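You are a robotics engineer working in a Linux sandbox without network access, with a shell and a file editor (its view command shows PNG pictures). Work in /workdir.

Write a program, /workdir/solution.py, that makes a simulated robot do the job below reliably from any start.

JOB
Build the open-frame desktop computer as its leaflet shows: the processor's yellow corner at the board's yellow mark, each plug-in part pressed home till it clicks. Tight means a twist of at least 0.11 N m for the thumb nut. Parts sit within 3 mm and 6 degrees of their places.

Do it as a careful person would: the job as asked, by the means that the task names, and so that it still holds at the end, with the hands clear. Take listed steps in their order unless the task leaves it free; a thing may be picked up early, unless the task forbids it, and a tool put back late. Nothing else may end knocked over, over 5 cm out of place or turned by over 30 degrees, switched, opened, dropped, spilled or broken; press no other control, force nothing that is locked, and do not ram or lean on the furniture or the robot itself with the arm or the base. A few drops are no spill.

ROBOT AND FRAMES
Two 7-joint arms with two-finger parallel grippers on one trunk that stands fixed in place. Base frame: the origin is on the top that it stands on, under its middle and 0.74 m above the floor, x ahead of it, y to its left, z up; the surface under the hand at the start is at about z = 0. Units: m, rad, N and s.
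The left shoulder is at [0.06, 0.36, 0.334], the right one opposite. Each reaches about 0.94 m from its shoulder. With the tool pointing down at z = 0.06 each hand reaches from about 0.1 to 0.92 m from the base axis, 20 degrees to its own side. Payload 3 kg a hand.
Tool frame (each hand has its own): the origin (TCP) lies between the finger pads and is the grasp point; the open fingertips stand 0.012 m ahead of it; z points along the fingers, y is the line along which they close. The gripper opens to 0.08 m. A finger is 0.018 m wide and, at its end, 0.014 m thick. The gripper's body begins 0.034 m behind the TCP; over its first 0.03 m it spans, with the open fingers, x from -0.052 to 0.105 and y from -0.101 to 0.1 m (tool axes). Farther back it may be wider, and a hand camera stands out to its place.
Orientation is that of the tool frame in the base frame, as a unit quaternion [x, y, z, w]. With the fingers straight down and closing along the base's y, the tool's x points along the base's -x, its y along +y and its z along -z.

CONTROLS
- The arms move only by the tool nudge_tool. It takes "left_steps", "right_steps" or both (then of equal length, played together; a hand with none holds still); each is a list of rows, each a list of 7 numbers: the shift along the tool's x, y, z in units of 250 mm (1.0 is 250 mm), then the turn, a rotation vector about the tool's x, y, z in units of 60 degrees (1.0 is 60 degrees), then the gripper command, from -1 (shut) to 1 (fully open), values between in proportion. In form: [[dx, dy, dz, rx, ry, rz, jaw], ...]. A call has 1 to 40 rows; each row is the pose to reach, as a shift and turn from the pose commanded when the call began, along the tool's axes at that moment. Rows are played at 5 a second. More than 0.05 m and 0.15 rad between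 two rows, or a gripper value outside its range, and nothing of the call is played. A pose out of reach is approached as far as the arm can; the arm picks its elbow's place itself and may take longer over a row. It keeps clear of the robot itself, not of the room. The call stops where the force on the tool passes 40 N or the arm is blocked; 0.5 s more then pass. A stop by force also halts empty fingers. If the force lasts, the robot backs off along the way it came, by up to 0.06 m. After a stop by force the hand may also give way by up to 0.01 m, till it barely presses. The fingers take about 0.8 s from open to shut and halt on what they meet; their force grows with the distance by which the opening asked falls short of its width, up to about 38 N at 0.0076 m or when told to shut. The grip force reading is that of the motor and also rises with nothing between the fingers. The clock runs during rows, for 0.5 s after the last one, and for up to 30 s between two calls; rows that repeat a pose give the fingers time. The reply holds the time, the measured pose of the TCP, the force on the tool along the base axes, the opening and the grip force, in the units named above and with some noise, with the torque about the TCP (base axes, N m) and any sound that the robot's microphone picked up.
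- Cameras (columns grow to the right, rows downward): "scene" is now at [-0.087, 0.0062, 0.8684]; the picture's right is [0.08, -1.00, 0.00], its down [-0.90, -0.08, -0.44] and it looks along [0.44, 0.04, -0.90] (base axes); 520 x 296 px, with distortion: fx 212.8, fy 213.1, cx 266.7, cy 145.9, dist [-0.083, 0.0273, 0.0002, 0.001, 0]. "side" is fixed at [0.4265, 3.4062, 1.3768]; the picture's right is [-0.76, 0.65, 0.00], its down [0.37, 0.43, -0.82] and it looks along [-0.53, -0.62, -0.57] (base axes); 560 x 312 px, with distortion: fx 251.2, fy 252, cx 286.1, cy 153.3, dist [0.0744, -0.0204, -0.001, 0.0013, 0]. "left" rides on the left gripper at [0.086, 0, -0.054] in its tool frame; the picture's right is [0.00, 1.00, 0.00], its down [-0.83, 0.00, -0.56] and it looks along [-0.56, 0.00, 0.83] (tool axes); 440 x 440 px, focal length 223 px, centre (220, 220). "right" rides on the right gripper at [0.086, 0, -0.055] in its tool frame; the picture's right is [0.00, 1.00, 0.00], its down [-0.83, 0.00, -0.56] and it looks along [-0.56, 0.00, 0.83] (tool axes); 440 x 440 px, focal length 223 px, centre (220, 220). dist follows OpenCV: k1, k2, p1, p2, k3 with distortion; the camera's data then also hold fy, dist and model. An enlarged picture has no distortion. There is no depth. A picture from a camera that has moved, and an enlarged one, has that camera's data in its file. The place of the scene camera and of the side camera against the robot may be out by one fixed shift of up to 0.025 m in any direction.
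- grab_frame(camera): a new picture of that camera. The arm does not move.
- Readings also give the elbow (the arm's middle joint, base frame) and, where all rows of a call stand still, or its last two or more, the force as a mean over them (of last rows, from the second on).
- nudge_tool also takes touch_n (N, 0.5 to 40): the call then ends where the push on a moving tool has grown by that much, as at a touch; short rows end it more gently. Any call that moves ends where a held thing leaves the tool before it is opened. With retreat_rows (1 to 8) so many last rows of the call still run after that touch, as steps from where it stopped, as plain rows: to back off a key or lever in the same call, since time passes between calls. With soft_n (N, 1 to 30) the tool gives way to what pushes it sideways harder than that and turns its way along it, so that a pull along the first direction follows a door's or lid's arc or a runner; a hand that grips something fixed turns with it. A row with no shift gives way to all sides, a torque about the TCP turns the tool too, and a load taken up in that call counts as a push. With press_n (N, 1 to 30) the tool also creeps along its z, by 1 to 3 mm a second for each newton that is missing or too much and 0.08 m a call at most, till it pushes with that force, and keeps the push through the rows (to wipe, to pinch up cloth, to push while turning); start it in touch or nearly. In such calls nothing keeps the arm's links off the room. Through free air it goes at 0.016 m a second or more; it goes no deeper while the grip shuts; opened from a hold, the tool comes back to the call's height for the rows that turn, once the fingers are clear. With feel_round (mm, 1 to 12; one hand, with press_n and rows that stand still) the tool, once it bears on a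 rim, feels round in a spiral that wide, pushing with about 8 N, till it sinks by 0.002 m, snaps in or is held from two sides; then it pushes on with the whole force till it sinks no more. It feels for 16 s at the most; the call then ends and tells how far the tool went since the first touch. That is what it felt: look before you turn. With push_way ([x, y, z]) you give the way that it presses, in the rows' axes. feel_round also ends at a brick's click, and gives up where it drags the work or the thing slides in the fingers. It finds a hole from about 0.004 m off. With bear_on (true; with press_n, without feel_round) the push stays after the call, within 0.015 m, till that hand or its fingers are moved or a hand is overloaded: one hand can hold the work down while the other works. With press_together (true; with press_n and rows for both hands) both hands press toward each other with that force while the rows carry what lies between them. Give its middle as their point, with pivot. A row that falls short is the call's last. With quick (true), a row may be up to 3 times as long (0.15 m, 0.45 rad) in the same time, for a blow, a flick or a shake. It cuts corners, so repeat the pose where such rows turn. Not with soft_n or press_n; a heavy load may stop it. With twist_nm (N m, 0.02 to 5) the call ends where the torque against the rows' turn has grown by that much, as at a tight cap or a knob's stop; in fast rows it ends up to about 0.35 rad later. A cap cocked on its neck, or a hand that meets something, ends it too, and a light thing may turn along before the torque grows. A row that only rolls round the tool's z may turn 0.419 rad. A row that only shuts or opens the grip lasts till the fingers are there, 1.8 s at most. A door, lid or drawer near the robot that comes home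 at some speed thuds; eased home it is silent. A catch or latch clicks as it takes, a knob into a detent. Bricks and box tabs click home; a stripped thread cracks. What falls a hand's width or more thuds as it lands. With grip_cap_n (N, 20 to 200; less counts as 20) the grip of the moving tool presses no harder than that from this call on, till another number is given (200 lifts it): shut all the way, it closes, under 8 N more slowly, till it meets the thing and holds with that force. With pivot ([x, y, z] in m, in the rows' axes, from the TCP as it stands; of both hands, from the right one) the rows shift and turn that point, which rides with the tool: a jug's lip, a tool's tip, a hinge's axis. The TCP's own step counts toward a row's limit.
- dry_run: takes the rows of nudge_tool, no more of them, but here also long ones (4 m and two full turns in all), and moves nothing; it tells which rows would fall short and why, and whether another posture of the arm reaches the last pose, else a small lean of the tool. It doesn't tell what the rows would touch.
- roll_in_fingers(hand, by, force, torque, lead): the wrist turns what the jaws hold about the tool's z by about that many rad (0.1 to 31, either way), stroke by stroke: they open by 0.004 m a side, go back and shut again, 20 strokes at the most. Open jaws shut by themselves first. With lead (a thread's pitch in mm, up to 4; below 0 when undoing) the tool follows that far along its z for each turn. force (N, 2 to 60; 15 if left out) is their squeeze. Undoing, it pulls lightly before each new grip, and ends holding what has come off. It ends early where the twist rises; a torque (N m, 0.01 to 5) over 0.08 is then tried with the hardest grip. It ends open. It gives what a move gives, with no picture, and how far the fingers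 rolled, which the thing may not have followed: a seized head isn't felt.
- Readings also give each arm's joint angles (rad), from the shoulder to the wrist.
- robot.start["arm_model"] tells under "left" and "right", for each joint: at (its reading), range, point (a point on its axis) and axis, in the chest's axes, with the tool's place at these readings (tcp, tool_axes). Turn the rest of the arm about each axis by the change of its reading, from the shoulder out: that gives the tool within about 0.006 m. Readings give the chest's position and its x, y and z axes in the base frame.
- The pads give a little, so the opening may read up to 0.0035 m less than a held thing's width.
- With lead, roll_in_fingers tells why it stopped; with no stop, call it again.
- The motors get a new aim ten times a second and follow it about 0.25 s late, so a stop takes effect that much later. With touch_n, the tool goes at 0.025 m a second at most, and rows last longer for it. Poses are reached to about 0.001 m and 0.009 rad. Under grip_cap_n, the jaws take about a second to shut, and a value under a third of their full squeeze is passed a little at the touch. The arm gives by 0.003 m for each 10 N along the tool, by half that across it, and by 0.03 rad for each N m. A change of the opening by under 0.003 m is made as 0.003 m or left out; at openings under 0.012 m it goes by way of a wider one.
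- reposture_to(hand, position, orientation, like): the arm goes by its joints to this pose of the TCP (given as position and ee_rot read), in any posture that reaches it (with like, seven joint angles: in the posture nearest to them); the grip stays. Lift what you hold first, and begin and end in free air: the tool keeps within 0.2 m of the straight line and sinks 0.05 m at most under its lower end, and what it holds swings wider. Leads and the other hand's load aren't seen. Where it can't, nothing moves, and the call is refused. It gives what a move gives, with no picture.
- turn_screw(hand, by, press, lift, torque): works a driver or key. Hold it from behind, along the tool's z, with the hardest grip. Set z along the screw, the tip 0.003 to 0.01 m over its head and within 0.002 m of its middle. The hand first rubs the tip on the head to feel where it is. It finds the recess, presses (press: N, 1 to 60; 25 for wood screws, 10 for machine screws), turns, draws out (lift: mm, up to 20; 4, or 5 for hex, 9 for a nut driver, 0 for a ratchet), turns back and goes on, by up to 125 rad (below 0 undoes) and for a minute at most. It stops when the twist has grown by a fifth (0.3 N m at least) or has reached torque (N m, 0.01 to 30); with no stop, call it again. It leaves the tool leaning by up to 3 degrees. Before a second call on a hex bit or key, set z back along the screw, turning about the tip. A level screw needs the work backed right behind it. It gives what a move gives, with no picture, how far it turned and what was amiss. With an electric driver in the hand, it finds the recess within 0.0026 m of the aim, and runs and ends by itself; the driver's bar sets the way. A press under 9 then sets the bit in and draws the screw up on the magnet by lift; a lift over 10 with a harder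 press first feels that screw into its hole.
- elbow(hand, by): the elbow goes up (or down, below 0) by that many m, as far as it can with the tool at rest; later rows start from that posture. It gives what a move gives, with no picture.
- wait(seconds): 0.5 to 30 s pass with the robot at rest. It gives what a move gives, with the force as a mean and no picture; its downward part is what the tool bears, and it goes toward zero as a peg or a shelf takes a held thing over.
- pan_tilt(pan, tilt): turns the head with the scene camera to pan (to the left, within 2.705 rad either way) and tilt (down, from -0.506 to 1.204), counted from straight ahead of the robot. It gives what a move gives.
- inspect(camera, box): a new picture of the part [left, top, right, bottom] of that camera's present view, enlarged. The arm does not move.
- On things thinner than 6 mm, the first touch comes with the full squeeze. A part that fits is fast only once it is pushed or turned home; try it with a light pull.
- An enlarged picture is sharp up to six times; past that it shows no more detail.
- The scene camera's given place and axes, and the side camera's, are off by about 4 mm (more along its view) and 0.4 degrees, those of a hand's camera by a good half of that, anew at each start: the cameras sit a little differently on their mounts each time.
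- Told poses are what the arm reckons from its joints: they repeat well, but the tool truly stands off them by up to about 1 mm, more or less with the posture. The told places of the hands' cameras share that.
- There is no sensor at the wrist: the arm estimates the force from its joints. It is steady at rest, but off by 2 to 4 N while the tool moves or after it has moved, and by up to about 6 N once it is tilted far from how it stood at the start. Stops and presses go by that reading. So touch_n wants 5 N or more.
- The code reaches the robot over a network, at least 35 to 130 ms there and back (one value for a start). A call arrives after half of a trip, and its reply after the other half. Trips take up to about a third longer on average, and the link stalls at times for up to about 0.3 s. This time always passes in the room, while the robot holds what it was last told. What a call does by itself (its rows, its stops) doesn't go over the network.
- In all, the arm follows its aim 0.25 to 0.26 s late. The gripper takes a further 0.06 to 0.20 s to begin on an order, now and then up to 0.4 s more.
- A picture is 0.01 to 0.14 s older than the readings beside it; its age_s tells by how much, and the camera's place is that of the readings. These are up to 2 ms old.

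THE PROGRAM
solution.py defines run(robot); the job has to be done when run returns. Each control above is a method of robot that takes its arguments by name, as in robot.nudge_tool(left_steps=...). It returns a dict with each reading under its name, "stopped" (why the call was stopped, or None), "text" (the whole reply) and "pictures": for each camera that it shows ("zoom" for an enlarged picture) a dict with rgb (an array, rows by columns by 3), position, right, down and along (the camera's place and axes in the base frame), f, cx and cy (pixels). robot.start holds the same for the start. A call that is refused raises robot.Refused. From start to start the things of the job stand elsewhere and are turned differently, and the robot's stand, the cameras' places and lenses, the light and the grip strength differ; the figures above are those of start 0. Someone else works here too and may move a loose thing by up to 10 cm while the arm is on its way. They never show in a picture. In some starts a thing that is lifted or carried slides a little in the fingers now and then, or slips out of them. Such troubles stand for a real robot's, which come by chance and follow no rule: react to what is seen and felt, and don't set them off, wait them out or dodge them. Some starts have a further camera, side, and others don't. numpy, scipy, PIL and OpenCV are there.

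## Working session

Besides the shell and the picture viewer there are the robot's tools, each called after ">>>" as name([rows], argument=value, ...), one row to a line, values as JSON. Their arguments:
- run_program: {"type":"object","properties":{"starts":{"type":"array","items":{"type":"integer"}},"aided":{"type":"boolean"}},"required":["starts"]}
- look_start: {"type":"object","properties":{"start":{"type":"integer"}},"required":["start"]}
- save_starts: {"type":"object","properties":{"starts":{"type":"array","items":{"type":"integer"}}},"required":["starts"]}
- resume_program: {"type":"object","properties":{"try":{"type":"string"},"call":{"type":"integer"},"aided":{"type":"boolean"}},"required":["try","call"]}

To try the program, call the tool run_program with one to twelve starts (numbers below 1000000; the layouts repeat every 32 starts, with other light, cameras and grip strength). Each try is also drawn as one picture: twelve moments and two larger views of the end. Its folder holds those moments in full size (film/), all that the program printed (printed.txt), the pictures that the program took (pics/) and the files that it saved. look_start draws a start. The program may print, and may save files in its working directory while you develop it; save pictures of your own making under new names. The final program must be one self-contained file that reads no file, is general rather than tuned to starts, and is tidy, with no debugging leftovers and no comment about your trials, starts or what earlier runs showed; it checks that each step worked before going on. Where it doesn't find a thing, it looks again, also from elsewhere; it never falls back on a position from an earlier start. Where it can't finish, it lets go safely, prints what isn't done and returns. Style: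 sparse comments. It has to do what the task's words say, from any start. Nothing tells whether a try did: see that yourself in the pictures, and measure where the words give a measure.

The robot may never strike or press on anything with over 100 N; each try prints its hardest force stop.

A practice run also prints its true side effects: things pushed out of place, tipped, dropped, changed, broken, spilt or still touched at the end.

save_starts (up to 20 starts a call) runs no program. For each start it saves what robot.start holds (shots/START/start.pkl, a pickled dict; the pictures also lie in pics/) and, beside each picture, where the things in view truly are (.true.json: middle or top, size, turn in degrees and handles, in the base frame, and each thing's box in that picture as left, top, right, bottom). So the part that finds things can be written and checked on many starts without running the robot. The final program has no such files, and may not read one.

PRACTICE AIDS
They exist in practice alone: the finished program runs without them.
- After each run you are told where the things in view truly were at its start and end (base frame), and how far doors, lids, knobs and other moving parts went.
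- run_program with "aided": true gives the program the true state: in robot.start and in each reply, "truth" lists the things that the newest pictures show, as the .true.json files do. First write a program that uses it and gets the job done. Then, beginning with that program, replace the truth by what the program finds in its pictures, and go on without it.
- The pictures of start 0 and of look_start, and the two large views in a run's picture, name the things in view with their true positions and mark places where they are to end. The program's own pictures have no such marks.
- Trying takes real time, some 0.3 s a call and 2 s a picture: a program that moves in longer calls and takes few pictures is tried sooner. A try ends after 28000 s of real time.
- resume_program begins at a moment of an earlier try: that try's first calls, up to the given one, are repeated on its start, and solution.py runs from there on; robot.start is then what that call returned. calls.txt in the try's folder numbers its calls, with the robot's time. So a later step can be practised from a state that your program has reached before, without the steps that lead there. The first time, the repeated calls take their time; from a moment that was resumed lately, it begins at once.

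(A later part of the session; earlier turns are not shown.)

```bash
cd /workdir; wc -l dev/p*.py; cat dev/p7_job.py
```

```text
    82 dev/p0_base.py
   325 dev/p1_fit.py
   168 dev/p2_find.py
   146 dev/p2_parts.py
   161 dev/p2_stray.py
   210 dev/p3_arm.py
   288 dev/p4_hand.py
   270 dev/p5_bench.py
   291 dev/p6_grip.py
   797 dev/p7_job.py
    16 dev/plot.py
  2754 total
# ---------------------------------------------------------------- the job

# Where else to try, along and across the hand, when a part rests on the rim of its seat.
ASIDE = [(0, 0), (1.3, 0), (-1.3, 0), (0, 1.2), (0, -1.2), (2.6, 0), (-2.6, 0), (0, 2.4), (0, -2.4)]


def leaning(thing, angle, heading):
    """The thing's pose tipped by that angle, its lowest point staying level."""
    axis = pose(rz=heading)[:3, 1]
    T = pose(*thing.middle) @ twist(np.r_[0, 0, 0, angle * axis]) @ pose(*-thing.middle) @ thing.T
    return shifted(T, z=thing.points[:, 2].min() - apply(T, thing.part.shape.points)[:, 2].min())


def by_mark(T, views):
    """The processor's pose T, turned by quarters so that its mark lies in the corner that shows yellow."""
    def yellowness(S):
        tones = []
        for view in views:
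            uv = view.project(apply(S, [(-12.5, -12.5, 4.5), (-9, -12.5, 4.5), (-12.5, -9, 4.5), (-10.5, -10.5, 4.5)]))
            _, _, normal, which = view.cast(uv, [(PROCESSOR.shape, T)] + view.others)
            tones += list(view.sample(uv)[view.inside(uv) & (which == 0) & (normal @ T[:3, 2] > 0.9), 2])
        return np.median(tones or [0.7]) + 0.15 * (S is T)
    return max([T] + [T @ turn for turn in QUARTERS], key=yellowness)


class Stroke:
    """One turn of the hand round a nut, from the roll `low` to `high`."""

    def __init__(self, board, tool, hold, low, high):
        self.board, self.low, self.high, self.span = board, low, high, high - low
        self.hold = hold  #dbg
        self.worth = min(self.span, 54) - max(0, 40 - self.span) - 1.5 * abs(hold[0]) - abs(hold[1]) / 1.5
        angles = np.linspace(low, high, int(self.span / (8.4 if any(hold) else 23.5)) + 2)
        self.on_board = [inv(board.T) @ tool @ pose(rz=angle) @ nut_hold(*hold) for angle in angles]

    @property
    def poses(self):
        return [self.board.T @ T for T in self.on_board]

    def turn(self, arm, sink=0.0, **options):
        """Grips, turns while it sinks by `sink`, lets go and turns back; tells whether the turn got to its end."""
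        arm.move(shifted(self.poses[0], z=0.4 * sink))
        arm.open_to(0)
        heights = sink * np.linspace(0.4, -0.6, len(self.poses))
        arrived = arm.move(*[shifted(T, z=z) for T, z in zip(self.poses, heights)][1:], **options)
        arm.open_to(NUT_OPENING)
        arm.move(*(T for T in self.poses[-2::-1] if gap(T, self.poses[0])[1] <= gap(arm.aim, self.poses[0])[1]))
        return arrived

    def repeat(self, arm, angle):
        """Turns by at least that angle, and tells by how much."""
        rows = [(T, 0) for T in self.poses + self.poses[-1:]]
        rows += [(T, NUT_OPENING) for T in self.poses[::-1] + self.poses[:1]]
        count = 40 // len(rows)
        calls = int(np.ceil(angle / (count * self.span)))
        for _ in range(calls):
            if not arm.play(rows * count):
                arm.open_to(NUT_OPENING)
                arm.move(self.poses[0])
        return calls * count * self.span


class Job:
    def __init__(self, robot):
        self.robot, self.bench, self.seats, self.undone = robot, Bench(robot), [], []
        self.at_hand, self.missing, self.fell, self.moves = None, None, False, 0

    def list_seats(self):
        frame, board = self.bench.frame, self.bench.board
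        self.seats = [
            *(Seat(SPACER, frame, (x, y, 12), 26) for x, y in STUDS), Seat(BOARD, frame, (0, 0, 29), 12.2),
            *(Seat(NUT, board, (x, y, 0), 9.2) for x, y in STUDS),
            Seat(DRIVE, board, (-14, -47, 3), 4.3, 2.8), Seat(PROCESSOR, board, (-10, 12, 3), 2.9, 3.2),
            Seat(STICK, board, (4, 73, 2.5), 9.5), Seat(WIRELESS, board, (-36, 73, 1.5), 5.5),
            Seat(SINK, board, (-10, 12, 7.3), 7), Seat(FAN, board, (-10, 12, 41.8), 5.6),
            Seat(MEMORY, board, (35, 4, 2), 5.4, 3.8), Seat(MEMORY, board, (56, 4, 2), 5.4, 3.8),
            Seat(BUTTON, board, (76, -46, 1.5), 7.5), Seat(POWER, board, (77, 4, 2), 10),
            Seat(CARD, board, (-11, -71, 2.5), 9)]

    def build(self):
        while self.seats:
            self.fill(self.seats[0])
            checkpoint(self, len(self.seats) - 1, self.seats.pop(0))  #dbg
            continue  #dbg
            del self.seats[0]

    def fill(self, seat):
        bench, troubles = self.bench, 0
        bench.refused, bench.barren, self.moves = [], [], 0
        if seat.part is PAD:
            self.at_hand = bench.all(PAD)[0]
            self.write_off(seat)
        for _ in range(14):
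            try:
                self.recover()
                loose = [thing for thing in bench.all(seat.part) if not thing.fitted]
                self.at_hand = thing = min(loose, key=lambda t: gap(t.T, seat.T)[0]) if loose else bench.seek(seat.part)
                if self.fell_in(thing, seat) or self.set_in(self.take(thing, seat), seat):
                    return self.note_fitted(thing, seat)
            except Lost:
                self.write_off(seat)
            except (Trouble, self.robot.Refused):
                log('TROUBLE', traceback.format_exc()[-300:].split('\n')[-2])  #dbg
                troubles += 1
                if troubles > 2:
                    raise
                bench.refused = []
                if not any(arm.held for arm in bench.arms):
                    self.write_off(seat)
        raise Trouble(f'the {seat.part.name} would not go in')

    def write_off(self, seat):
        """Forgets where the part at hand is, and notes where to look for it."""
        lost = self.at_hand
        if lost in self.bench.things and not lost.fitted:
            log('LOST', lost.part.name, show(lost.T))  #dbg
            self.bench.things.remove(lost)
            hints, self.fell = [lost.T], isinstance(lost.on, Arm)
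            if self.fell:
                print(f'The {lost.part.name} slipped out of the fingers; looking for it.')
                hints = [T for T in (lost.origin, seat.T) if norm((lost.T - T)[:2, 3]) < 12 and T[2, 3] > 6]
            elif lost.doubtful:
                self.bench.barren.append(lost.middle)
            self.missing = lost.part, lost.middle, hints

    def recover(self):
        for arm in self.bench.arms:
            if arm.held:
                self.put_down(arm)
        if self.missing:
            for arm in self.bench.arms:
                arm.rise()
            found, self.missing = self.bench.seek(*self.missing), None
            if self.fell and found.part.radius > 35:
                self.mind_block(found)

    def mind_block(self, fallen):
        """A part that fell near the processor's block may have knocked it away; that is seen to at the end."""
        for pad in self.bench.all(PAD):
            if gap(pad.T, fallen.T)[0] < fallen.part.radius + 100 and self.seats[-1].part is not PAD:
                self.seats.append(Seat(PAD, self.bench.footing, (*pad.T[:2, 3], 0, 0, 0, yaw_of(pad.T)), 0))

    def note_fitted(self, thing, seat):
        thing.put(seat.T, seat.base)
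        thing.fitted = True
        if seat.part is BOARD:
            thing.put(thing.T, None)
            self.bench.board = thing
            self.bench.frame.put(self.bench.frame.T, thing)
            for other in self.seats:
                if other.base.part is BOARD:
                    other.base = thing

    def fell_in(self, thing, seat):
        """A part that has dropped into its seat needs no more than a press."""
        clicks = self.bench.clicks
        if thing.part is PAD:
            thing.put(min((thing.T @ turn for turn in [pose(), *PAD.rivals]), key=lambda T: gap(T, seat.T)[1]), None)
            return near(thing.T, seat.T, 30, 20)
        if thing.part is SPACER and abs(thing.T[2, 2]) > 0.98:
            if norm(thing.middle - apply(seat.T, SPACER.shape.middle)) < 4:
                return True
        for T in equals(seat.part, seat.T) if thing.part is not NUT else ():
            off = untwist(inv(T) @ thing.T)
            if np.abs(off[:2]).max() < 1.6 and off[2] < seat.mouth - 0.8 and norm(off[3:]) < 4:
                seat.local = inv(seat.base.T) @ T
                thing.put(T, None)
                if seat.clicks:
                    self.press(thing)
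                return self.bench.clicks > clicks or not seat.clicks
        return False

    # ---- looking closely

    def viewpoint(self, arm, tool, height):
        """Goes to a place above and beside the pose that is `height` short of the tool's."""
        self.bench.use(arm)
        q = arm.posture(tool, arm.space(hands=False), False)[1]
        if q is None:
            return False
        space, options = arm.space(), []
        for k, (x, y) in enumerate([(-60, 0), (-35, 40), (-35, -40), (0, 50), (0, -50), (45, 0), (0, 0)]):
            free, above, angles = arm.lifted(tool @ pose(x, y, -height), q, space, 20, -tool[:3, 2])
            if not arm.chain.line(angles, tool @ pose(z=(inv(tool) @ above)[2, 3])):
                free = -np.inf
            options.append((min(free, 15) - k / 2, above, angles))
            if free > 14:
                break
        free, above, q = max(options, key=lambda option: option[0])
        return np.isfinite(free) and arm.go(above, q)

    def come_near(self, arm, goal):
        return arm.glide(goal @ pose(z=min(0.0, (inv(goal) @ arm.aim)[2, 3])), goal)

    def locate(self, thing, views, reach, leans=(), spins=1):
        """Corrects the pose of a part from pictures; it may have tipped by any of `leans`."""
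        part, shape, middle = thing.part, thing.part.shape, thing.middle
        self.bench.dress(views, thing)
        spin = 0 if part.turns == 0 and abs(thing.T[2, 2]) > 0.9 else min(4.0, 150 / part.radius)
        axes, shifts = pose(*middle), grid((reach, reach, 1.5), 1.5)

        def best(poses, loose):
            guesses = [turned(T, middle, rz=a) for T in poses for a in np.unique(spin * np.arange(-spins, spins + 1))]
            free = (3, 3, 3, 4, 4, spin) if loose else (3, 3, 1, 0.3, 0.3, spin)
            return search(shape, guesses, views, shifts, free, 'table', 1.5, axes, 3 + 3 * loose)

        askew = np.abs(thing.T[2, :3]).max() < 0.999 and (part.turns or abs(thing.T[2, 2]) > 0.04)
        fit = best([thing.T], askew)
        if leans and fit.score < 0.75:
            tipped = best([leaning(thing, angle, heading) for angle in leans for heading in range(0, 360, 45)], True)
            log('  tipped', tipped.score, show(tipped.T), 'plain', fit.score)  #dbg
            fit = tipped if tipped.score > fit.score + 0.1 else fit
        if part is PROCESSOR and not isinstance(thing.on, Arm):
            fit.T = by_mark(fit.T, views)
        if part is BUTTON and thing.on is None:
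            fits = [fit] + [refine(shape, fit.T @ turn, views, (3, 3, 1, 0.3, 0.3, 2), 'table', axes)
                            for turn in part.rivals if abs((fit.T @ turn - fit.T)[2, 2]) < 0.5]
            log('  rivals', [(round(f.score, 2), round(off_colour(shape, f.T, views), 2)) for f in fits])  #dbg
            fit = max(fits,
                      key=lambda option: option.score - off_colour(shape, option.T, views) + 0.02 * (option is fit))
        log('locate', part.name, fit.score, round(off_colour(shape, fit.T, views), 2), show(fit.T), 'moved', untwist(inv(axes) @ fit.T @ inv(thing.T) @ axes))  #dbg
        dump('loc', self.robot, views, shape, thing.T, fit.T)  #dbg
        if fit.score > 0.35:
            thing.put(fit.T, thing.on)
        return fit.score > 0.35

    def regard(self, arm):
        """Corrects the pose of the held part, which may have slid down or swung in the fingers."""
        thing = arm.held
        views = self.bench.dress([arm.frame_on(np.vstack([thing.points, thing.points + 6 * DOWN]), 5)], thing)
        shape, T, long = thing.part.shape, thing.T, thing.part.radius > 35
        tilt = min(0.5, (thing.part.radius / 60) ** 2)
        fit = refine(shape, T, views, (0.6, 0.4, 0.3, tilt, tilt, tilt), 'any', arm.T)
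        down = unit(DOWN - DOWN @ arm.T[:3, 1] * arm.T[:3, 1])
        slides, lead = np.outer(np.arange(-1, max(1.0, self.depth(arm)), 0.5), down), 0.1
        small = range(-8, 9, 2) if long else [0], slides, (0.4, 0.4, 2, tilt, 2 if long else tilt, tilt)
        large = range(-42, 43, 3), grid((12, 0, 12), 1) @ arm.T[:3, :3].T, (2, 0.4, 2, tilt, 3, tilt)
        for swings, shifts, free in small, large:
            guesses = [arm.T @ pose(ry=angle) @ thing.local for angle in swings]
            slid = search(shape, guesses, views, shifts, free, 'any', 1, arm.T, 6)
            log('regard', thing.part.name, fit.score, untwist(inv(arm.T) @ fit.T @ inv(thing.local))[[0, 1, 2, 4]], slid.score, untwist(inv(arm.T) @ slid.T @ inv(thing.local))[[0, 1, 2, 4]], 'SLID' * int(slid.score > fit.score + lead))  #dbg
            fit = slid if slid.score > fit.score + lead else fit
            if fit.score > 0.5:
                break
            lead = 0.25 if fit.score > 0.35 else 0.1
        dump('held', self.robot, views, shape, T, fit.T)  #dbg
        if fit.score < 0.28:
            self.put_down(arm)
        thing.put(by_mark(fit.T, views) if thing.part is PROCESSOR else fit.T, arm)

    def depth(self, arm):
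        """How far the fingertips reach past the held part's near face."""
        part, local = arm.held.part, arm.held.local
        line = apply(inv(local), [(x, 0, z) for z in np.arange(-22, 12, 0.5) for x in (-7, 0, 7)])
        within = ((line > part.body[:, 0]) & (line < part.body[:, 1])).all(1)
        return 34 - within.argmax() // 3 * 0.5 if within.any() else 0.0

    # ---- taking

    def plan(self, thing, seat, attempt):
        """Direct, by way of the other hand, or first to a roomier place, whichever is easiest."""
        planner = Planner(self.bench, thing)
        plan, least = planner.direct(seat), planner.least(seat, *self.bench.arms)
        if plan.cost > least + 8:
            plan = min(plan, planner.relayed(seat), key=lambda option: option.cost)
        excess = plan.cost - least - 5.5 * (plan.second is not None)
        allowed = 5 + 6 * self.moves + 8 * (thing.on is not None) - 3 * max(0, attempt - 2)
        if excess > allowed:
            rough = planner.rough()
            log('excess', excess, allowed, 'rough', rough.cost)  #dbg
            plan = rough if rough.cost + allowed - 3 < excess else plan
        return plan

    def take(self, thing, seat):
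        self.at_hand = thing
        for attempt in range(9):
            plan = self.plan(thing, seat, attempt)
            if plan.arm is None:
                break
            arm, grip = plan.arm, plan.grip
            log('plan', thing.part.name, plan.cost, arm.side, 'grip', show(grip.T), 'depth', grip.depth, 'open', plan.opening, show(plan.tool), plan.second and show(plan.second.T))  #dbg
< truncated lines 294-526 >
...)
            fit = fit if fit.score > unmoved.score + 0.05 else unmoved
        wide = best(range(-8, 9, 2), 24, 2) if wary or base.part is BOARD else fit
        log('base', fit.score, (fit.T @ seat.local - seat.T)[:3, 3], show(fit.T)[[0, 1, 2, 5]], *(['wide', wide.score, (wide.T @ seat.local - seat.T)[:3, 3]] * int(wide.score > fit.score + 0.03)))  #dbg
        if wide.score > fit.score + 0.03:
            if base.part is FRAME and not near(fit.T @ seat.local, wide.T @ seat.local, 3, 2):
                return False
            fit = wide
        dump('base', self.robot, views, base.part.shape, base.T, fit.T)  #dbg
        if fit.score > 0.29:
            base.put(fit.T, base.on)
        return fit.score > 0.29

    def side_look(self, arm, seat):
        """The other hand looks from the side how the held part stands over its seat."""
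        other, thing, base, space, options = arm.other, arm.held, seat.base, arm.other.space(), []
        target = apply(seat.T, (0, 0, seat.mouth + 15))
        stances = (290, 170), (250, 130), (360, 220)
        for side, aside, (far, high) in itertools.product((90, -90), (0, -25, 25), stances):
            heading = yaw_of(arm.T) + side + aside
            tool = hand_down(*apply(pose(*target, rz=heading), (far - 86, 0, high - 54)), heading + 180, -8)
            cost, q = other.posture(tool, space, True, False)
            options.append((cost + abs(aside) / 25, tool, q))
        cost, tool, q = min(options, key=lambda option: option[0])
        log('side look', cost, show(tool))  #dbg
        if q is None or not other.go(tool, q):
            return
        other.open_to(80)
        views = self.bench.dress([other.frame_on(np.vstack([thing.points, target - (0, 0, 30)]), 30)], base)
        fit = search(base.part.shape, [base.T], views, grid((4, 4, 0), 1), (2, 2, 1, 0, 0, 0.5),
                     'table', 1, pose(*target))
        dump('sideb', self.robot, views, base.part.shape, base.T, fit.T)  #dbg
        log('  base', fit.score, (fit.T @ seat.local - seat.T)[:3, 3])  #dbg
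        if fit.score > 0.25:
            views[0].T = base.T @ inv(fit.T) @ views[0].T
            guesses = [arm.T @ pose(ry=angle) @ thing.local for angle in range(-6, 7, 2)]
            shifts, free = grid((5, 0, 5), 1) @ arm.T[:3, :3].T, (2, 0.05, 2, 0.05, 2, 0.05)
            fit = search(thing.part.shape, guesses, self.bench.dress(views, thing), shifts, free, 'any', 1, arm.T)
            dump('side', self.robot, views, thing.part.shape, thing.T, fit.T)  #dbg
            log('  part', fit.score, untwist(inv(arm.T) @ fit.T @ inv(thing.local))[[0, 1, 2, 4]])  #dbg
            if fit.score > 0.4:
                thing.put(fit.T, arm)

    def find_stud(self, arm, seat):
        tip = shifted(seat.T, z=seat.mouth - 9.2)
        views = self.bench.dress([arm.frame_on(apply(tip, STUD.shape.points), 8)], self.bench.frame)
        fit = search(STUD.shape, [tip], views, grid((2, 2, 0), 0.25), (1, 1, 0, 0, 0, 0), 'any', 0.25)
        log('stud', fit.score, (fit.T - tip)[:2, 3])  #dbg
        dump('stud', self.robot, views, STUD.shape, tip, fit.T)  #dbg
        if fit.score > 0.45:
            seat.local = seat.local @ inv(tip) @ fit.T
        return fit.score > 0.45

    def tool_at(self, arm, seat, rise):
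        return shifted(seat.T, z=rise) @ inv(arm.held.local)

    def height(self, arm, seat):
        return arm.held.T[2, 3] - seat.T[2, 3]

    def set_in(self, arm, seat):
        """Sets the held part in and lets it go; tells whether it is home."""
        thing, clicks = arm.held, self.bench.clicks
        if seat.part is PAD:
            self.lay(arm, seat.T @ arm.grip.T)
            self.put_down(arm)
        for attempt in range(4):
            rise = self.align(arm, seat, attempt > 0)
            if self.lower(arm, seat, rise, attempt > 1):
                break
        else:
            self.put_down(arm)
        if seat.part is NUT:
            return self.screw_down(arm, seat)
        self.ease(arm, 2.0 * seat.clicks)
        arm.open_to(loosened(arm.width + 1))
        thing.put(seat.T, seat.base)
        arm.move(shifted(arm.aim, z=30), step=8)
        arm.rise()
        if self.bench.clicks > clicks:
            return True
        if (rise or seat.part is PROCESSOR) and not self.sits(arm, thing, seat):
            return False
        if seat.clicks:
            thing.put(seat.T, seat.base)
            self.press(thing)
        return self.bench.clicks > clicks or not seat.clicks

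    def lower(self, arm, seat, rise, firm):
        """Lowers the held part to `rise` above its seat, or into it; feels about if it rests on the rim."""
        clicks, width = self.bench.clicks, arm.width
        arm.move(self.tool_at(arm, seat, seat.mouth + 8), step=8)
        for x, y in ASIDE:
            def at(height):
                return self.tool_at(arm, seat, height) @ pose(x, y)
            arm.move(at(seat.mouth + 3), step=4, touch_n=10)
            rest, level, hard = arm.force[2], arm.moment, False
            if not arm.balked:
                arm.move(at(rise or -3.5), step=2, touch_n=7)
            arm.check_hold(width - 2)
            if arm.balked and self.height(arm, seat) > seat.mouth - 2.5:
                self.bench.refused.append((arm, at(0)))
                break
            log('lowered', x, y, untwist(inv(seat.T) @ arm.held.T)[:3], arm.force[2] - rest)  #dbg
            if rise:
                if self.height(arm, seat) < max(rise + 1.2, seat.mouth - 0.8):
                    return True
            elif not seat.clicks:
                if self.height(arm, seat) < (6.8 if seat.part is NUT else 3.5):
                    return True
            else:
                inside = self.height(arm, seat) < seat.mouth - 2.5
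                self.push(arm, rest, 12, clicks, level)
                hard = firm or self.height(arm, seat) < seat.mouth - 2
                if hard:
                    self.push(arm, rest, 24 if inside else 32, clicks)
                log('pushed', untwist(inv(seat.T) @ arm.held.T)[:3])  #dbg
                maybe_beside = y and seat.part in (MEMORY, CARD)
                if self.bench.clicks > clicks or inside and seat.part.radius > 38 and not maybe_beside:
                    return True
                hard = hard and not maybe_beside
            arm.move(at(seat.mouth + 4), step=4)
            if hard:
                break
        arm.move(self.tool_at(arm, seat, seat.mouth + 20), step=8)
        return False

    def push(self, arm, rest, most, clicks, level=None, floor=0.0):
        """Pushes down by steps till it clicks, the force is `most` over `rest` or the moment has left `level`."""
        for _ in range(20):
            log('push', arm.T[2, 3], arm.force[2] - rest, 0 if level is None else (arm.moment - level) @ arm.T[:3, 1])  #dbg
            lopsided = level is not None and abs((arm.moment - level) @ arm.T[:3, 1]) > 0.42
            ended = self.bench.clicks > clicks or arm.force[2] - rest > most or lopsided or arm.T[2, 3] < floor
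            if ended or not arm.move(shifted(arm.aim, z=-1.5), step=1):
                break

    def ease(self, arm, short=0.0):
        """Takes the push off the hand, all but `short` of the way that the arm has given."""
        arm.move(shifted(arm.aim, z=max(0.0, arm.T[2, 3] - arm.aim[2, 3] - short)))

    def sits(self, arm, thing, seat):
        """Looks from above whether a part that was let go lies within its seat."""
        arm.open_to(max(arm.jaw, 50))
        if not self.viewpoint(arm, arm.aim @ pose(z=(inv(arm.aim) @ thing.T)[2, 3] - thing.part.body[2, 1]), 30):
            return True
        views = [arm.frame_on(thing.points, 20)]
        self.find_seat(seat, views)
        if not self.locate(thing, views, 4.5):
            raise Lost
        off = untwist(inv(seat.T) @ thing.T)
        log('sits', off)  #dbg
        return np.abs(off[:2]).max() < (4 if seat.clicks else 1.3) and abs(off[5]) < 3

    def press(self, thing):
        """Presses on the part's top with shut fingers."""
        planner = Planner(self.bench, thing)
        top = apply(thing.T, (0, 0, thing.part.body[2, 1] + 12))
        tools = [hand_down(*top, yaw_of(thing.T) + yaw) for yaw in range(0, 360, 90)]
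        options = [(tightness(room_for(tool, 0, planner.things)), None, tool) for tool in tools]
        (_, _, tool), arm = min(((planner.easiest(arm, options), arm) for arm in self.bench.arms),
                                key=lambda pair: pair[0][0] + 0.002 * gap(pair[1].T, thing.T)[0])
        if tool is not None and self.viewpoint(arm, tool, 25):
            arm.open_to(0)
            self.come_near(arm, shifted(tool, z=25))
            arm.move(shifted(tool, z=10), step=8)
            rest, clicks = arm.force[2], self.bench.clicks
            arm.move(shifted(tool, z=-3), step=2, touch_n=6)
            self.push(arm, rest, 33, clicks, floor=tool[2, 3] - 4)
            log('pressed', arm.T[2, 3] - tool[2, 3], self.bench.clicks - clicks)  #dbg
            arm.move(shifted(tool, z=25), step=8)
            arm.rise()

    # ---- the thumb nuts

    def strokes_for(self, arm, tool, nut):
        """The longest stroke, and where that is short, also those that begin first and end last. In a short stroke the
        fingers may slip on the nut's flats before it is tight."""
        planner, space, options = Planner(self.bench, nut), arm.space(), []
        least = min(0.0, space.clearance(arm.q, False)[0] - 3)

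        def limit(way, lean):
            reached, q = 0, arm.q
            for angle in way * np.arange(15):
                (q,), (solved,) = arm.chain.solve(tool @ pose(rz=angle) @ nut_hold(0, lean), [q], rounds=8)
                if not solved or space.clearance(q, False)[0] < least:
                    break
                reached = angle
            return reached

        for lean in 0, -12, 12, -20, 20:
            limits = limit(-4, lean), limit(4, lean)
            for aside, start in itertools.product((0, -2, 2, -3, 3, -4, 4), (0, -6, 6)):
                low, high = np.clip(start + planner.arc(tool @ pose(rz=start), (aside, lean)), *limits)
                if high - low >= 10 and abs(aside - lean / 12) <= 4:
                    options.append(Stroke(self.bench.board, tool, (aside, lean), low, high))
            best = max(options, key=lambda stroke: stroke.worth, default=Stroke(self.bench.board, tool, (0, 0), -5, 5))
            if best.span > 40:
                break
        log('arc', [(s.hold, s.low, s.span) for s in [best] + ([min(options, key=lambda s: s.low - s.worth / 99), max(options, key=lambda s: s.high + s.worth / 99)] if options else [])], limits, show(tool))  #dbg
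        if best.span > 44 or not options:
            return [best]
        first = min(options, key=lambda stroke: stroke.low - stroke.worth / 99)
        return [best, first, max(options, key=lambda stroke: stroke.high + stroke.worth / 99)]

    def screw_down(self, arm, seat):
        """Turns the nut by strokes until it resists and comes down no farther; tells whether its thread took.
        A nut that slides right down the stud is the wrong way up."""
        nut, squeeze = arm.held, arm.squeeze
        stroke, *others = self.strokes_for(arm, screwing(arm.aim, seat), nut)
        self.ease(arm)
        arm.open_to(NUT_OPENING)
        nut.put(shifted(seat.T, z=4.3), seat.base)
        arm.move(stroke.poses[0])
        first, down, turned_by = self.nut_height(arm, nut, seat), 0.0, 0.0
        if first < seat.T[2, 3] + 2:
            log('NUT UPSIDE DOWN', first - seat.T[2, 3])  #dbg
            nut.put(seat.T @ overturned(NUT), seat.base)
            turned_by = np.inf
        while down < 3.2 and turned_by < (3600 if down > 0.7 else 1200):
            if turned_by == 0 or down < 0.3 and turned_by > 400:
                for _ in range(int(200 / stroke.span) + 1):
                    stroke.turn(arm, 1.2)
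            turned_by += stroke.repeat(arm, 150)
            down = first - self.nut_height(arm, nut, seat)
            log('strokes', turned_by, down)  #dbg
        if down > 0.7 and not any(self.tighten(arm, nut, seat, stroke, squeeze, k > 0) for k in range(4)):
            self.undone.append('tightening a thumb nut')
        for other in 2 * others:
            other.turn(arm)
        log('nut end', first - self.nut_height(arm, nut, seat), first - seat.T[2, 3], 'N', squeeze, 't', self.robot.t)  #dbg
        arm.move(shifted(arm.aim, z=35), step=8)
        arm.rise()
        return down > 0.7

    def tighten(self, arm, nut, seat, stroke, squeeze, again):
        """Turns until the nut resists, then on with the fingers slipping; tells whether it stood fast meanwhile."""
        stops = []
        while len(stops) * stroke.span < 700 and sum(stops[-5:]) < 3:
            stops.append(not stroke.turn(arm, twist_nm=0.007 * squeeze))
        before = self.nut_height(arm, nut, seat)
        stroke.repeat(arm, 400)
        sunk = before - self.nut_height(arm, nut, seat)
        log('tighten', ''.join('.X'[s] for s in stops), sunk)  #dbg
        return abs(sunk) < 0.35 and (again or sum(stops[-5:]) >= 3)

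    def nut_height(self, arm, nut, seat):
        """The frame may slide under the strokes, so the hand follows the nut, or the board if the nut shows badly."""
        for again in False, True:
            views, upright = self.bench.dress([arm.frame_on(nut.points, 10)], nut), screwing(arm.T, seat)
            fit = search(NUT.shape, [nut.T], views, grid((0, 1, 5), 0.5) @ upright[:3, :3].T,
                         (0.1, 1, 2, 0, 0, 0), 'any', 0.5, upright)
            log('  nut seen', fit.score, (fit.T - nut.T)[:3, 3])  #dbg
            if fit.score > 0.55:
                seat.base.put(shifted(seat.base.T, *(fit.T - nut.T)[:2, 3] / 2), None)
            if fit.score > 0.55 or again:
                return fit.T[2, 3]
            local = inv(seat.T) @ arm.aim
            arm.move(shifted(arm.aim, z=30), step=8)
            self.find_seat(seat, [arm.frame_on(nut.points, 45)])
            arm.move(shifted(seat.T @ local, z=30), seat.T @ local, step=4, touch_n=7)

    def withdraw(self):
        for arm in self.bench.arms:
            if arm.held:
                with contextlib.suppress(Lost, Trouble, self.robot.Refused):
                    self.put_down(arm)
                if arm.held and arm.width < 0.7:
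                    self.bench.things.remove(arm.held)
        for arm in self.bench.arms:
            with contextlib.suppress(Lost, Trouble, self.robot.Refused):
                arm.park()


def run(robot):
    job = Job(robot)
    try:
        job.bench.overview()
        job.bench.survey()
        job.list_seats()
        job.build()
    except Exception as trouble:
        print(f'Stopped: {trouble}.')
        job.undone += [f'placing the {seat.part.name}' for seat in job.seats] or ['every step']
    job.withdraw()
    print(f'Not done: {", ".join(job.undone)}.' if job.undone else 'The computer is built.')
```

```bash
cd /workdir; sed -n 504,580p runs/049_start104/log.txt | cut -c1-220
```

```text
== checkpoint 5 call 1322 t 2211.6 real 1558
plan memory module 4.16 left grip 0.0,-34.2,31.7,180.0,0.0,-90.0 depth 14 open 22.0 326.4,-235.6,40.7,180.0,-0.0,-179.6 None
locate memory module 0.68 0.24 358.4,-235.2,9.1,0.1,0.0,-89.3 moved -2.3,0.1,0.1,0.0,-0.1,0.3
locate memory module 0.65 0.22 358.2,-235.2,9.6,-0.2,0.1,-89.2 moved -0.1,-0.0,0.5,0.0,0.3,0.1
room 5.18
width 5.3 for 6.0 N 31.7 -0.3,0.3,-0.3
regard memory module 0.72 0.2,-0.1,0.0,-0.3 0.73 -0.0,-0.1,0.5,-0.5 
base 0.47 0.9,0.8,-0.0 294.6,-54.4,29.1,174.8
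regard memory module 0.57 -0.1,-0.0,0.0,0.1 0.6 -0.3,0.0,0.7,-0.3 
base 0.49 0.2,0.1,0.3 294.7,-54.4,29.5,174.7
regard memory module 0.53 -0.1,-0.1,-0.0,0.0 0.53 -0.0,-0.1,-0.0,0.0 
side look 0.3 532.4,-80.0,217.9,180.0,8.0,-5.2
  base 0.45 0.2,-0.7,0.2
  part 0.53 -0.1,0.0,-0.4,0.2
rise 0.0 depth 14.0
#1361 nudge_tool {'touch_n': 7} z 64.1 F -0.6,1.5,0.0 Mz 0.13 w 5.3 stopped in row 6 (left hand): TOUCH (on line)
lowered 0 0 0.0,0.6,1.0 -0.1
push 64.1 -0.1 0.02
push 64.0 2.9 0.01
push 63.8 8.1 -0.14
push 63.7 10.6 -0.17
push 63.5 13.2 -0.16
push 63.5 13.2 0
#1366 nudge_tool {} z 63.0 F -3.3,8.7,17.0 Mz 0.05 w 5.3 heard: snap
push 63.0 16.9 0
pushed 0.5,0.5,-0.1
== checkpoint 4 call 1370 t 2274.9 real 1609
plan memory module 9.84 left grip 0.0,0.0,42.4,180.0,0.0,-90.0 depth 3.3 open 22.0 360.9,-273.4,51.4,180.0,-0.0,-179.6 None
locate memory module 0.69 0.2 358.3,-273.4,10.0,-0.0,0.0,-88.9 moved -2.6,-0.0,1.0,0.0,-0.0,0.7
locate memory module 0.56 0.24 358.7,-273.2,9.5,0.1,0.0,-89.1 moved 0.3,0.2,-0.5,-0.0,-0.2,-0.2
room 6.0
width 4.9 for 6.0 N 32.3 -0.3,-0.3,-0.5
regard memory module 0.6 -0.5,-0.2,-0.2,0.2 0.61 -0.5,-0.2,-0.6,0.5 
base 0.41 -0.4,0.1,0.7 294.3,-54.7,30.2,174.3
regard memory module 0.61 -0.1,0.1,0.2,-0.3 0.65 -0.2,0.4,0.2,-0.3 
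base 0.38 3.1,-0.2,-0.5 297.4,-54.8,29.6,174.4
regard memory module 0.66 -0.0,0.3,-0.0,0.1 0.65 -0.3,0.2,-0.6,1.2 
side look 0.3 513.8,-82.0,218.1,180.0,8.0,-6.0
  base 0.57 -1.9,-1.1,0.2
  part 0.52 0.4,0.0,0.5,0.1
rise 3.8 depth 2.0
lowered 0 0 -0.3,0.0,4.0 0.7
base 0.35 -1.8,0.0,-0.0 295.6,-54.6,29.6,174.6
locate memory module 0.36 0.31 244.6,-59.3,33.0,0.0,-0.1,174.8 moved 5.2,-6.0,1.4,0.0,0.0,0.1
sits -5.7,5.5,1.4,-0.0,-0.0,0.1
pinches 9.7,9.5,7.8,10.7,11.3,7.7,9.6,10.1,8.6,9.5,6.8,7.0,7.3,12.2,11.3,7.1,10.0
excess inf 13 rough 7.01
plan memory module 7.01 left grip 1.3,-4.6,43.3,171.9,0.5,-87.6 depth 8.86 open 15.7 243.8,-54.6,76.3,172.0,0.5,87.2 None
locate memory module 0.42 0.87 243.0,-52.7,31.6,0.1,-0.1,174.7 moved -1.6,6.6,-1.4,-0.0,0.0,-0.0
locate memory module 0.3 0.58 243.1,-53.5,30.4,0.1,-0.0,174.7 moved 0.0,-0.7,-1.2,-0.0,-0.1,-0.0
LOST memory module 243.0,-52.7,31.6,0.1,-0.1,174.7
    option 1.2 0.51 0.94 0 257.8,-56.7,38.9,-4.8,79.3,170.8
    option 1.2 0.35 0.83 0.06 256.3,-57.3,40.7,-173.2,90.0,0.0
    option 0.99 0.32 0.59 0 215.7,-53.6,44.0,-179.7,78.7,175.2
    option 0.93 0.29 0.57 0.06 218.3,-53.5,42.9,5.3,90.0,0.0
    option 1.01 0.37 0.65 0 217.8,-54.6,46.5,-175.9,-68.1,-8.3
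    option 0.87 0.3 0.57 0.06 217.9,-53.7,42.9,175.4,-90.0,0.0
    option 1.08 0.47 0.67 0 255.2,-57.0,31.7,2.4,-65.0,-6.9
    option 1.05 0.42 0.66 0.06 257.1,-56.9,41.4,-4.8,-90.0,0.0
    option 1.04 0.49 0.69 0 253.6,-56.2,31.0,2.3,-51.4,-6.2
    option 0.66 0.25 0.21 0 232.3,-55.7,65.2,179.1,4.2,-5.6
    option 0.67 0.26 0.33 0.06 232.9,-54.5,71.4,-180.0,-0.0,-4.6
    option 0.61 0.26 0.19 0 231.9,-55.5,66.0,179.1,-4.4,174.8
    option 0.67 0.25 0.29 0.06 232.8,-54.6,70.9,-180.0,-0.0,175.5
    option 0.45 0.24 0.38 0.04 236.9,-55.0,38.8,-1.0,-0.3,174.2
FOUND memory module 0.94 257.8,-56.7,38.9,-4.8,79.3,170.8 241.2,-55.5,42.0
pinches 
excess inf 5 rough inf
pinches 
pinches 
pinches 
TROUBLE <run_path>.Trouble: no grip on the memory module
LOST memory module 257.8,-56.7,38.9,-4.8,79.3,170.8
    option 1.2 0.52 0.94 0 257.9,-56.9,39.8,15.2,83.1,-170.7
    option 1.2 0.4 0.88 0.06 257.9,-56.4,40.8,-175.9,90.0,0.0
    option 0.96 0.34 0.59 0 215.9,-53.0,44.1,179.1,78.9,173.9
    option 0.92 0.28 0.55 0.06 218.6,-52.9,42.8,5.6,90.0,0.0
```

```bash
cd /workdir; sed -n 292,528p dev/p7_job.py
```

```text
            self.make_room(thing)
        raise Trouble(f'no grip on the {thing.part.name}')

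    def make_room(self, thing):
        """Lays aside the loose part that keeps the hand from the thing."""
        needed = {seat.part for seat in self.seats} - {PAD}
        loose = [other for other in self.bench.things
                 if other is not thing and other.part in needed and not other.fitted]
        loose.sort(key=lambda other: other.part.shape.distance(apply(inv(other.T), thing.points)).min())
        self.bench.refused = []
        for other in loose[:3]:
            if Planner(self.bench, thing, without=[other]).rough().arm:
                log('MAKE ROOM', other.part.name)  #dbg
                seat = next(seat for seat in self.seats[::-1] if seat.part is other.part)
                self.put_down(self.take(other, seat), thing)

    def examine(self, arm, thing, grip, opening):
        """Looks at the thing and its neighbours from two places; tells whether the grip still suits."""
        planned, back = thing.T @ grip.T, grip.depth + 18
        leans = (7, 14, 21) if thing.part in (PROCESSOR, CARD) and thing.on is None else ()
        views, offered = [arm.frame_on(thing.points, 14)], thing.on is arm.other
        if not (offered or self.locate(thing, views, 9, leans) or self.locate(thing, views, 12, (), 4)):
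            if thing.on is self.bench.holder and self.bench.find_base(thing.on) > 4:
                return False
            raise Lost
        thing.doubtful = False
        for other in self.bench.things:
            if (other is not thing and other.on is None and other.part is not REST and other.part.radius < 100
                    and clearance(hand_shape(round(opening)), planned, [(other.part.shape, other.T)]) < 5):
                self.locate(other, [arm.frame_on(other.points, 10)], 4.5)
        tool = thing.T @ grip.T
        if not near(tool, planned, 20, 14):
            return False
        if not self.come_near(arm, tool @ pose(z=-back)):
            self.bench.refused.append((arm, tool))
            return False
        if not self.locate(thing, views + [arm.frame_on(thing.points, 8)], 3):
            if offered:
                return False
            raise Lost
        tool = thing.T @ grip.T
        log('room', room_for(tool, opening, self.bench.standing(thing)))  #dbg
        if offered and between(arm.other.grip, grip) < -1:
            return False
        return near(tool, planned, 20, 14) and room_for(tool, opening, self.bench.standing(thing)) > -0.3

    def grasp(self, arm, thing, grip, opening):
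        arm.open_to(max(opening, 50))
        if self.viewpoint(arm, thing.T @ grip.T, grip.depth + 18):
            if not self.examine(arm, thing, grip, opening):
                return False
            tool = thing.T @ grip.T
            arm.open_to(opening)
            arm.move(tool @ pose(z=-grip.depth - 6), tool, step=4, touch_n=7)
            if near(arm.T, tool, np.clip(0.3 * grip.depth, 1.5, 3.5), 2):
                self.ease(arm)
                arm.open_to(0)
                log('width', arm.width, 'for', grip.width, 'N', arm.squeeze, untwist(inv(tool) @ arm.T)[:3])  #dbg
                askew = 4 if thing.on is arm.other else 1.5
                if (-0.6 * grip.width if grip.rough else -3.5) < arm.width - grip.width < askew:
                    self.attach(arm, thing, grip)
                    return True
                if arm.width < 0.7 and thing.on is not arm.other:
                    self.bench.refused.append((arm, tool))
                    arm.open_to(opening)
                    arm.move(arm.aim @ pose(z=-grip.depth - 18), step=8)
                    raise Lost
                arm.open_to(opening)
            log('MISSED', untwist(inv(tool) @ arm.T))  #dbg
            arm.move(arm.aim @ pose(z=-grip.depth - 18), step=8)
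        self.bench.refused.append((arm, thing.T @ grip.T))
        return False

    def attach(self, arm, thing, grip):
        """The pads centre the part and square it."""
        off = untwist(inv(arm.T) @ thing.T @ grip.T) * (1, 0, 1, 0, thing.part.radius > 15, 0)
        thing.origin, arm.attitude = (thing.origin, arm.home) if thing.on is arm.other else (thing.T, arm.aim)
        thing.local, thing.on = twist(off) @ inv(grip.T), arm
        if grip.rough:
            thing.local = shifted(thing.local, y=-apply(thing.local, thing.part.body.mean(1))[1])

    def hand_over(self, giver, seat):
        thing, taker = giver.held, giver.other
        seconds = Planner(self.bench, thing).seconds(seat, taker)
        for attempt in range(4):
            cost, grip = min(((cost + tightness(between(giver.grip, second) + 0.7), second)
                              for cost, second in seconds),
                             key=lambda pair: pair[0], default=(np.inf, None))
            taker.park()
            before, meetings = thing.local, self.meetings(giver, grip) if np.isfinite(cost) else []
            if not meetings:
                break
            T, q = meetings[attempt % len(meetings)]
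            if not giver.go(T @ inv(before), q):
                continue
            self.regard(giver)
            steady = near(before, thing.local, 15, 10) and between(giver.grip, grip) > -0.7
            if steady and self.grasp(taker, thing, grip, grip.width + 10):
                giver.open_to(loosened(giver.width + 2))
                giver.move(giver.aim @ pose(z=-40), step=8)
                giver.glide(giver.aim @ pose(z=-70))
                giver.park()
                self.regard(taker)
                return taker
        taker.park()
        self.put_down(giver)

    def meetings(self, giver, grip):
        """Poses of the held part at which the other hand can take it, with the giver's joint angles."""
        thing, taker = giver.held, giver.other
        turns = Rotation.random(4000, random_state=0).as_matrix()
        liking = sum(turns @ G[:3, 2] @ unit(np.array([0.3, -np.sign(arm.home[1, 3]), -1]))
                     for arm, G in ((giver, inv(thing.local)), (taker, grip.T)))
        options = []
        for k, i in enumerate(np.argsort(-liking)[:240:8]):
            T = pose(380 + 60 * (k % 2), 0, 220 + 60 * (k % 3))
            T[:3, :3] = turns[i]
            T = T @ pose(*-thing.part.shape.middle)
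            cost, q = giver.posture(T @ inv(thing.local), giver.space(taker.q), True, False)
            if q is not None:
                options.append((cost + taker.posture(T @ grip.T, taker.space(q, False), False, False)[0], T, q))
        options.sort(key=lambda option: option[0])
        log('meetings', np.array([o[0] for o in options]))  #dbg
        return [(T, q) for cost, T, q in options[:3] if np.isfinite(cost)]

    def put_down(self, arm, away=None):
        """Lays the held part on a free patch of the bench, to be found anew; if it can, as it was picked up."""
        thing, bench = arm.held, self.bench
        log('PUT DOWN', thing.part.name)  #dbg
        bench.use(arm)
        spots = np.r_[300.0, 0, 10] + grid((260, 500, 0), 20)
        free = np.min([box_distance(spots, *b) for b in bench.boxes() + bench.room]
                      + [ball_distance(spots, STAND) - 100], 0)
        stretch = np.maximum(0, np.abs(norm(spots[:, None, :2] - SHOULDERS, axis=-1) - 490) - 150).sum(1)
        liking = np.minimum(free - thing.part.radius, 70) - norm(spots[:, :2] - arm.T[:2, 3], axis=1) / 20 - stretch / 6
        if away:
            liking += np.minimum(0, norm(spots - away.middle, axis=1) - thing.part.radius - 130)
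        for attitude in arm.attitude, arm.home:
            tools = (self.laying(arm, attitude, spot) for spot in spots[np.argsort(-liking)[:120:4]])
            for tool in itertools.islice((tool for tool in tools if tool is not None), 4):
                self.lay(arm, tool)
        self.lay(arm, thing.origin @ arm.grip.T, 12)
        raise Trouble(f'no place to lay the {thing.part.name} down')

    def lay(self, arm, tool, wider=30):
        """Lowers the held part till it touches and lets it go; returns only if the hand can't get there."""
        thing = arm.held
        if arm.go(shifted(tool, z=70)):
            arm.move(shifted(tool, z=20), step=8, touch_n=10)
            arm.move(shifted(tool, z=-12), step=3, touch_n=6)
            arm.open_to(arm.width + wider)
            thing.put(thing.T, None)
            arm.move(shifted(arm.aim, z=50), step=10)
            raise Lost

    def laying(self, arm, attitude, spot):
        """The tool's best pose for laying the held part on that spot."""
        thing, options, opening = arm.held, [], min(80, arm.width + 30)
        planner, shape = Planner(self.bench, thing), thing.part.shape
        for turn in range(0, 360, 30):
            tool = pose(rz=turn) @ attitude
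            tool[:3, 3] = spot * (1, 1, 0) - tool[:3, :3] @ apply(thing.local, shape.middle)
            tool[2, 3] -= apply(tool @ thing.local, shape.points)[:, 2].min()
            room = min(room_for(shifted(tool, z=8), opening, planner.things),
                       clearance(shape, tool @ thing.local, planner.things))
            options.append((tightness(room - 4), None, tool))
        cost, _, tool = planner.easiest(arm, options)
        return tool if cost < 7 else None

    # ---- setting

    def align(self, arm, seat, doubtful):
        """Brings the held part over its seat; gives the height at which the hand has to let go."""
        thing, base, sure = arm.held, seat.base, doubtful and seat.base.part is FRAME
        if sure:
            self.bench.find_base(base)
        for _ in range(4):
            planner = Planner(self.bench, thing, 2.0)
            cost, rise, tool = planner.easiest(arm, planner.endings(arm.grip, seat))
            if tool is None or planner.refusals(arm, tool) and cost > planner.least(seat, arm.other) + 2:
                break
            seat.local = inv(base.T) @ tool @ thing.local
            points, before = apply(seat.T, thing.part.shape.points), thing.local
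            if not self.viewpoint(arm, tool, seat.mouth + 24):
                self.bench.refused.append((arm, tool))
                continue
            views = [arm.frame_on(points, 45)]
            if not self.find_seat(seat, views, not sure):
                sure = True
                self.bench.find_base(base)
                continue
            self.regard(arm)
            if not self.come_near(arm, self.tool_at(arm, seat, seat.mouth + 16)):
                self.bench.refused.append((arm, tool))
                continue
            self.find_seat(seat, views + [arm.frame_on(points, 45)])
            if thing.part in (SPACER, NUT) and not self.find_stud(arm, seat) and not sure:
                sure = True
                self.bench.find_base(base)
                continue
            self.regard(arm)
            if doubtful or thing.part in (MEMORY, CARD):
                self.side_look(arm, seat)
            if near(before, thing.local, 5, 3):
                log('rise', rise, 'depth', self.depth(arm))  #dbg
                return rise
        self.put_down(arm)

    def find_seat(self, seat, views, wary=False):
        """Corrects the pose of the seat's base; tells whether it is about where it was. The bare frame shows too little
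        from close by to be followed far."""
        base, place = seat.base, seat.T[:3, 3]
        self.bench.dress(views, base)

        def best(angles, reach, grain):
            guesses = [turned(base.T, place, rz=angle) for angle in angles]
            free = (3, 3, 0.3 if seat.part is BOARD else 1, 0, 0, 1)
            return search(base.part.shape, guesses, views, grid((reach, reach, 0), grain), free,
                          'table', grain, pose(*place))

        fit = best([0], 6, 1.5)
        if seat.part is BOARD:  # the held board may hide all but one straight edge of the frame
            unmoved = best([0], 0, 1.5)
            fit = fit if fit.score > unmoved.score + 0.05 else unmoved
        wide = best(range(-8, 9, 2), 24, 2) if wary or base.part is BOARD else fit
        log('base', fit.score, (fit.T @ seat.local - seat.T)[:3, 3], show(fit.T)[[0, 1, 2, 5]], *(['wide', wide.score, (wide.T @ seat.local - seat.T)[:3, 3]] * int(wide.score > fit.score + 0.03)))  #dbg
        if wide.score > fit.score + 0.03:
            if base.part is FRAME and not near(fit.T @ seat.local, wide.T @ seat.local, 3, 2):
                return False
            fit = wide
        dump('base', self.robot, views, base.part.shape, base.T, fit.T)  #dbg
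        if fit.score > 0.29:
            base.put(fit.T, base.on)
        return fit.score > 0.29

    def side_look(self, arm, seat):
        """The other hand looks from the side how the held part stands over its seat."""
```

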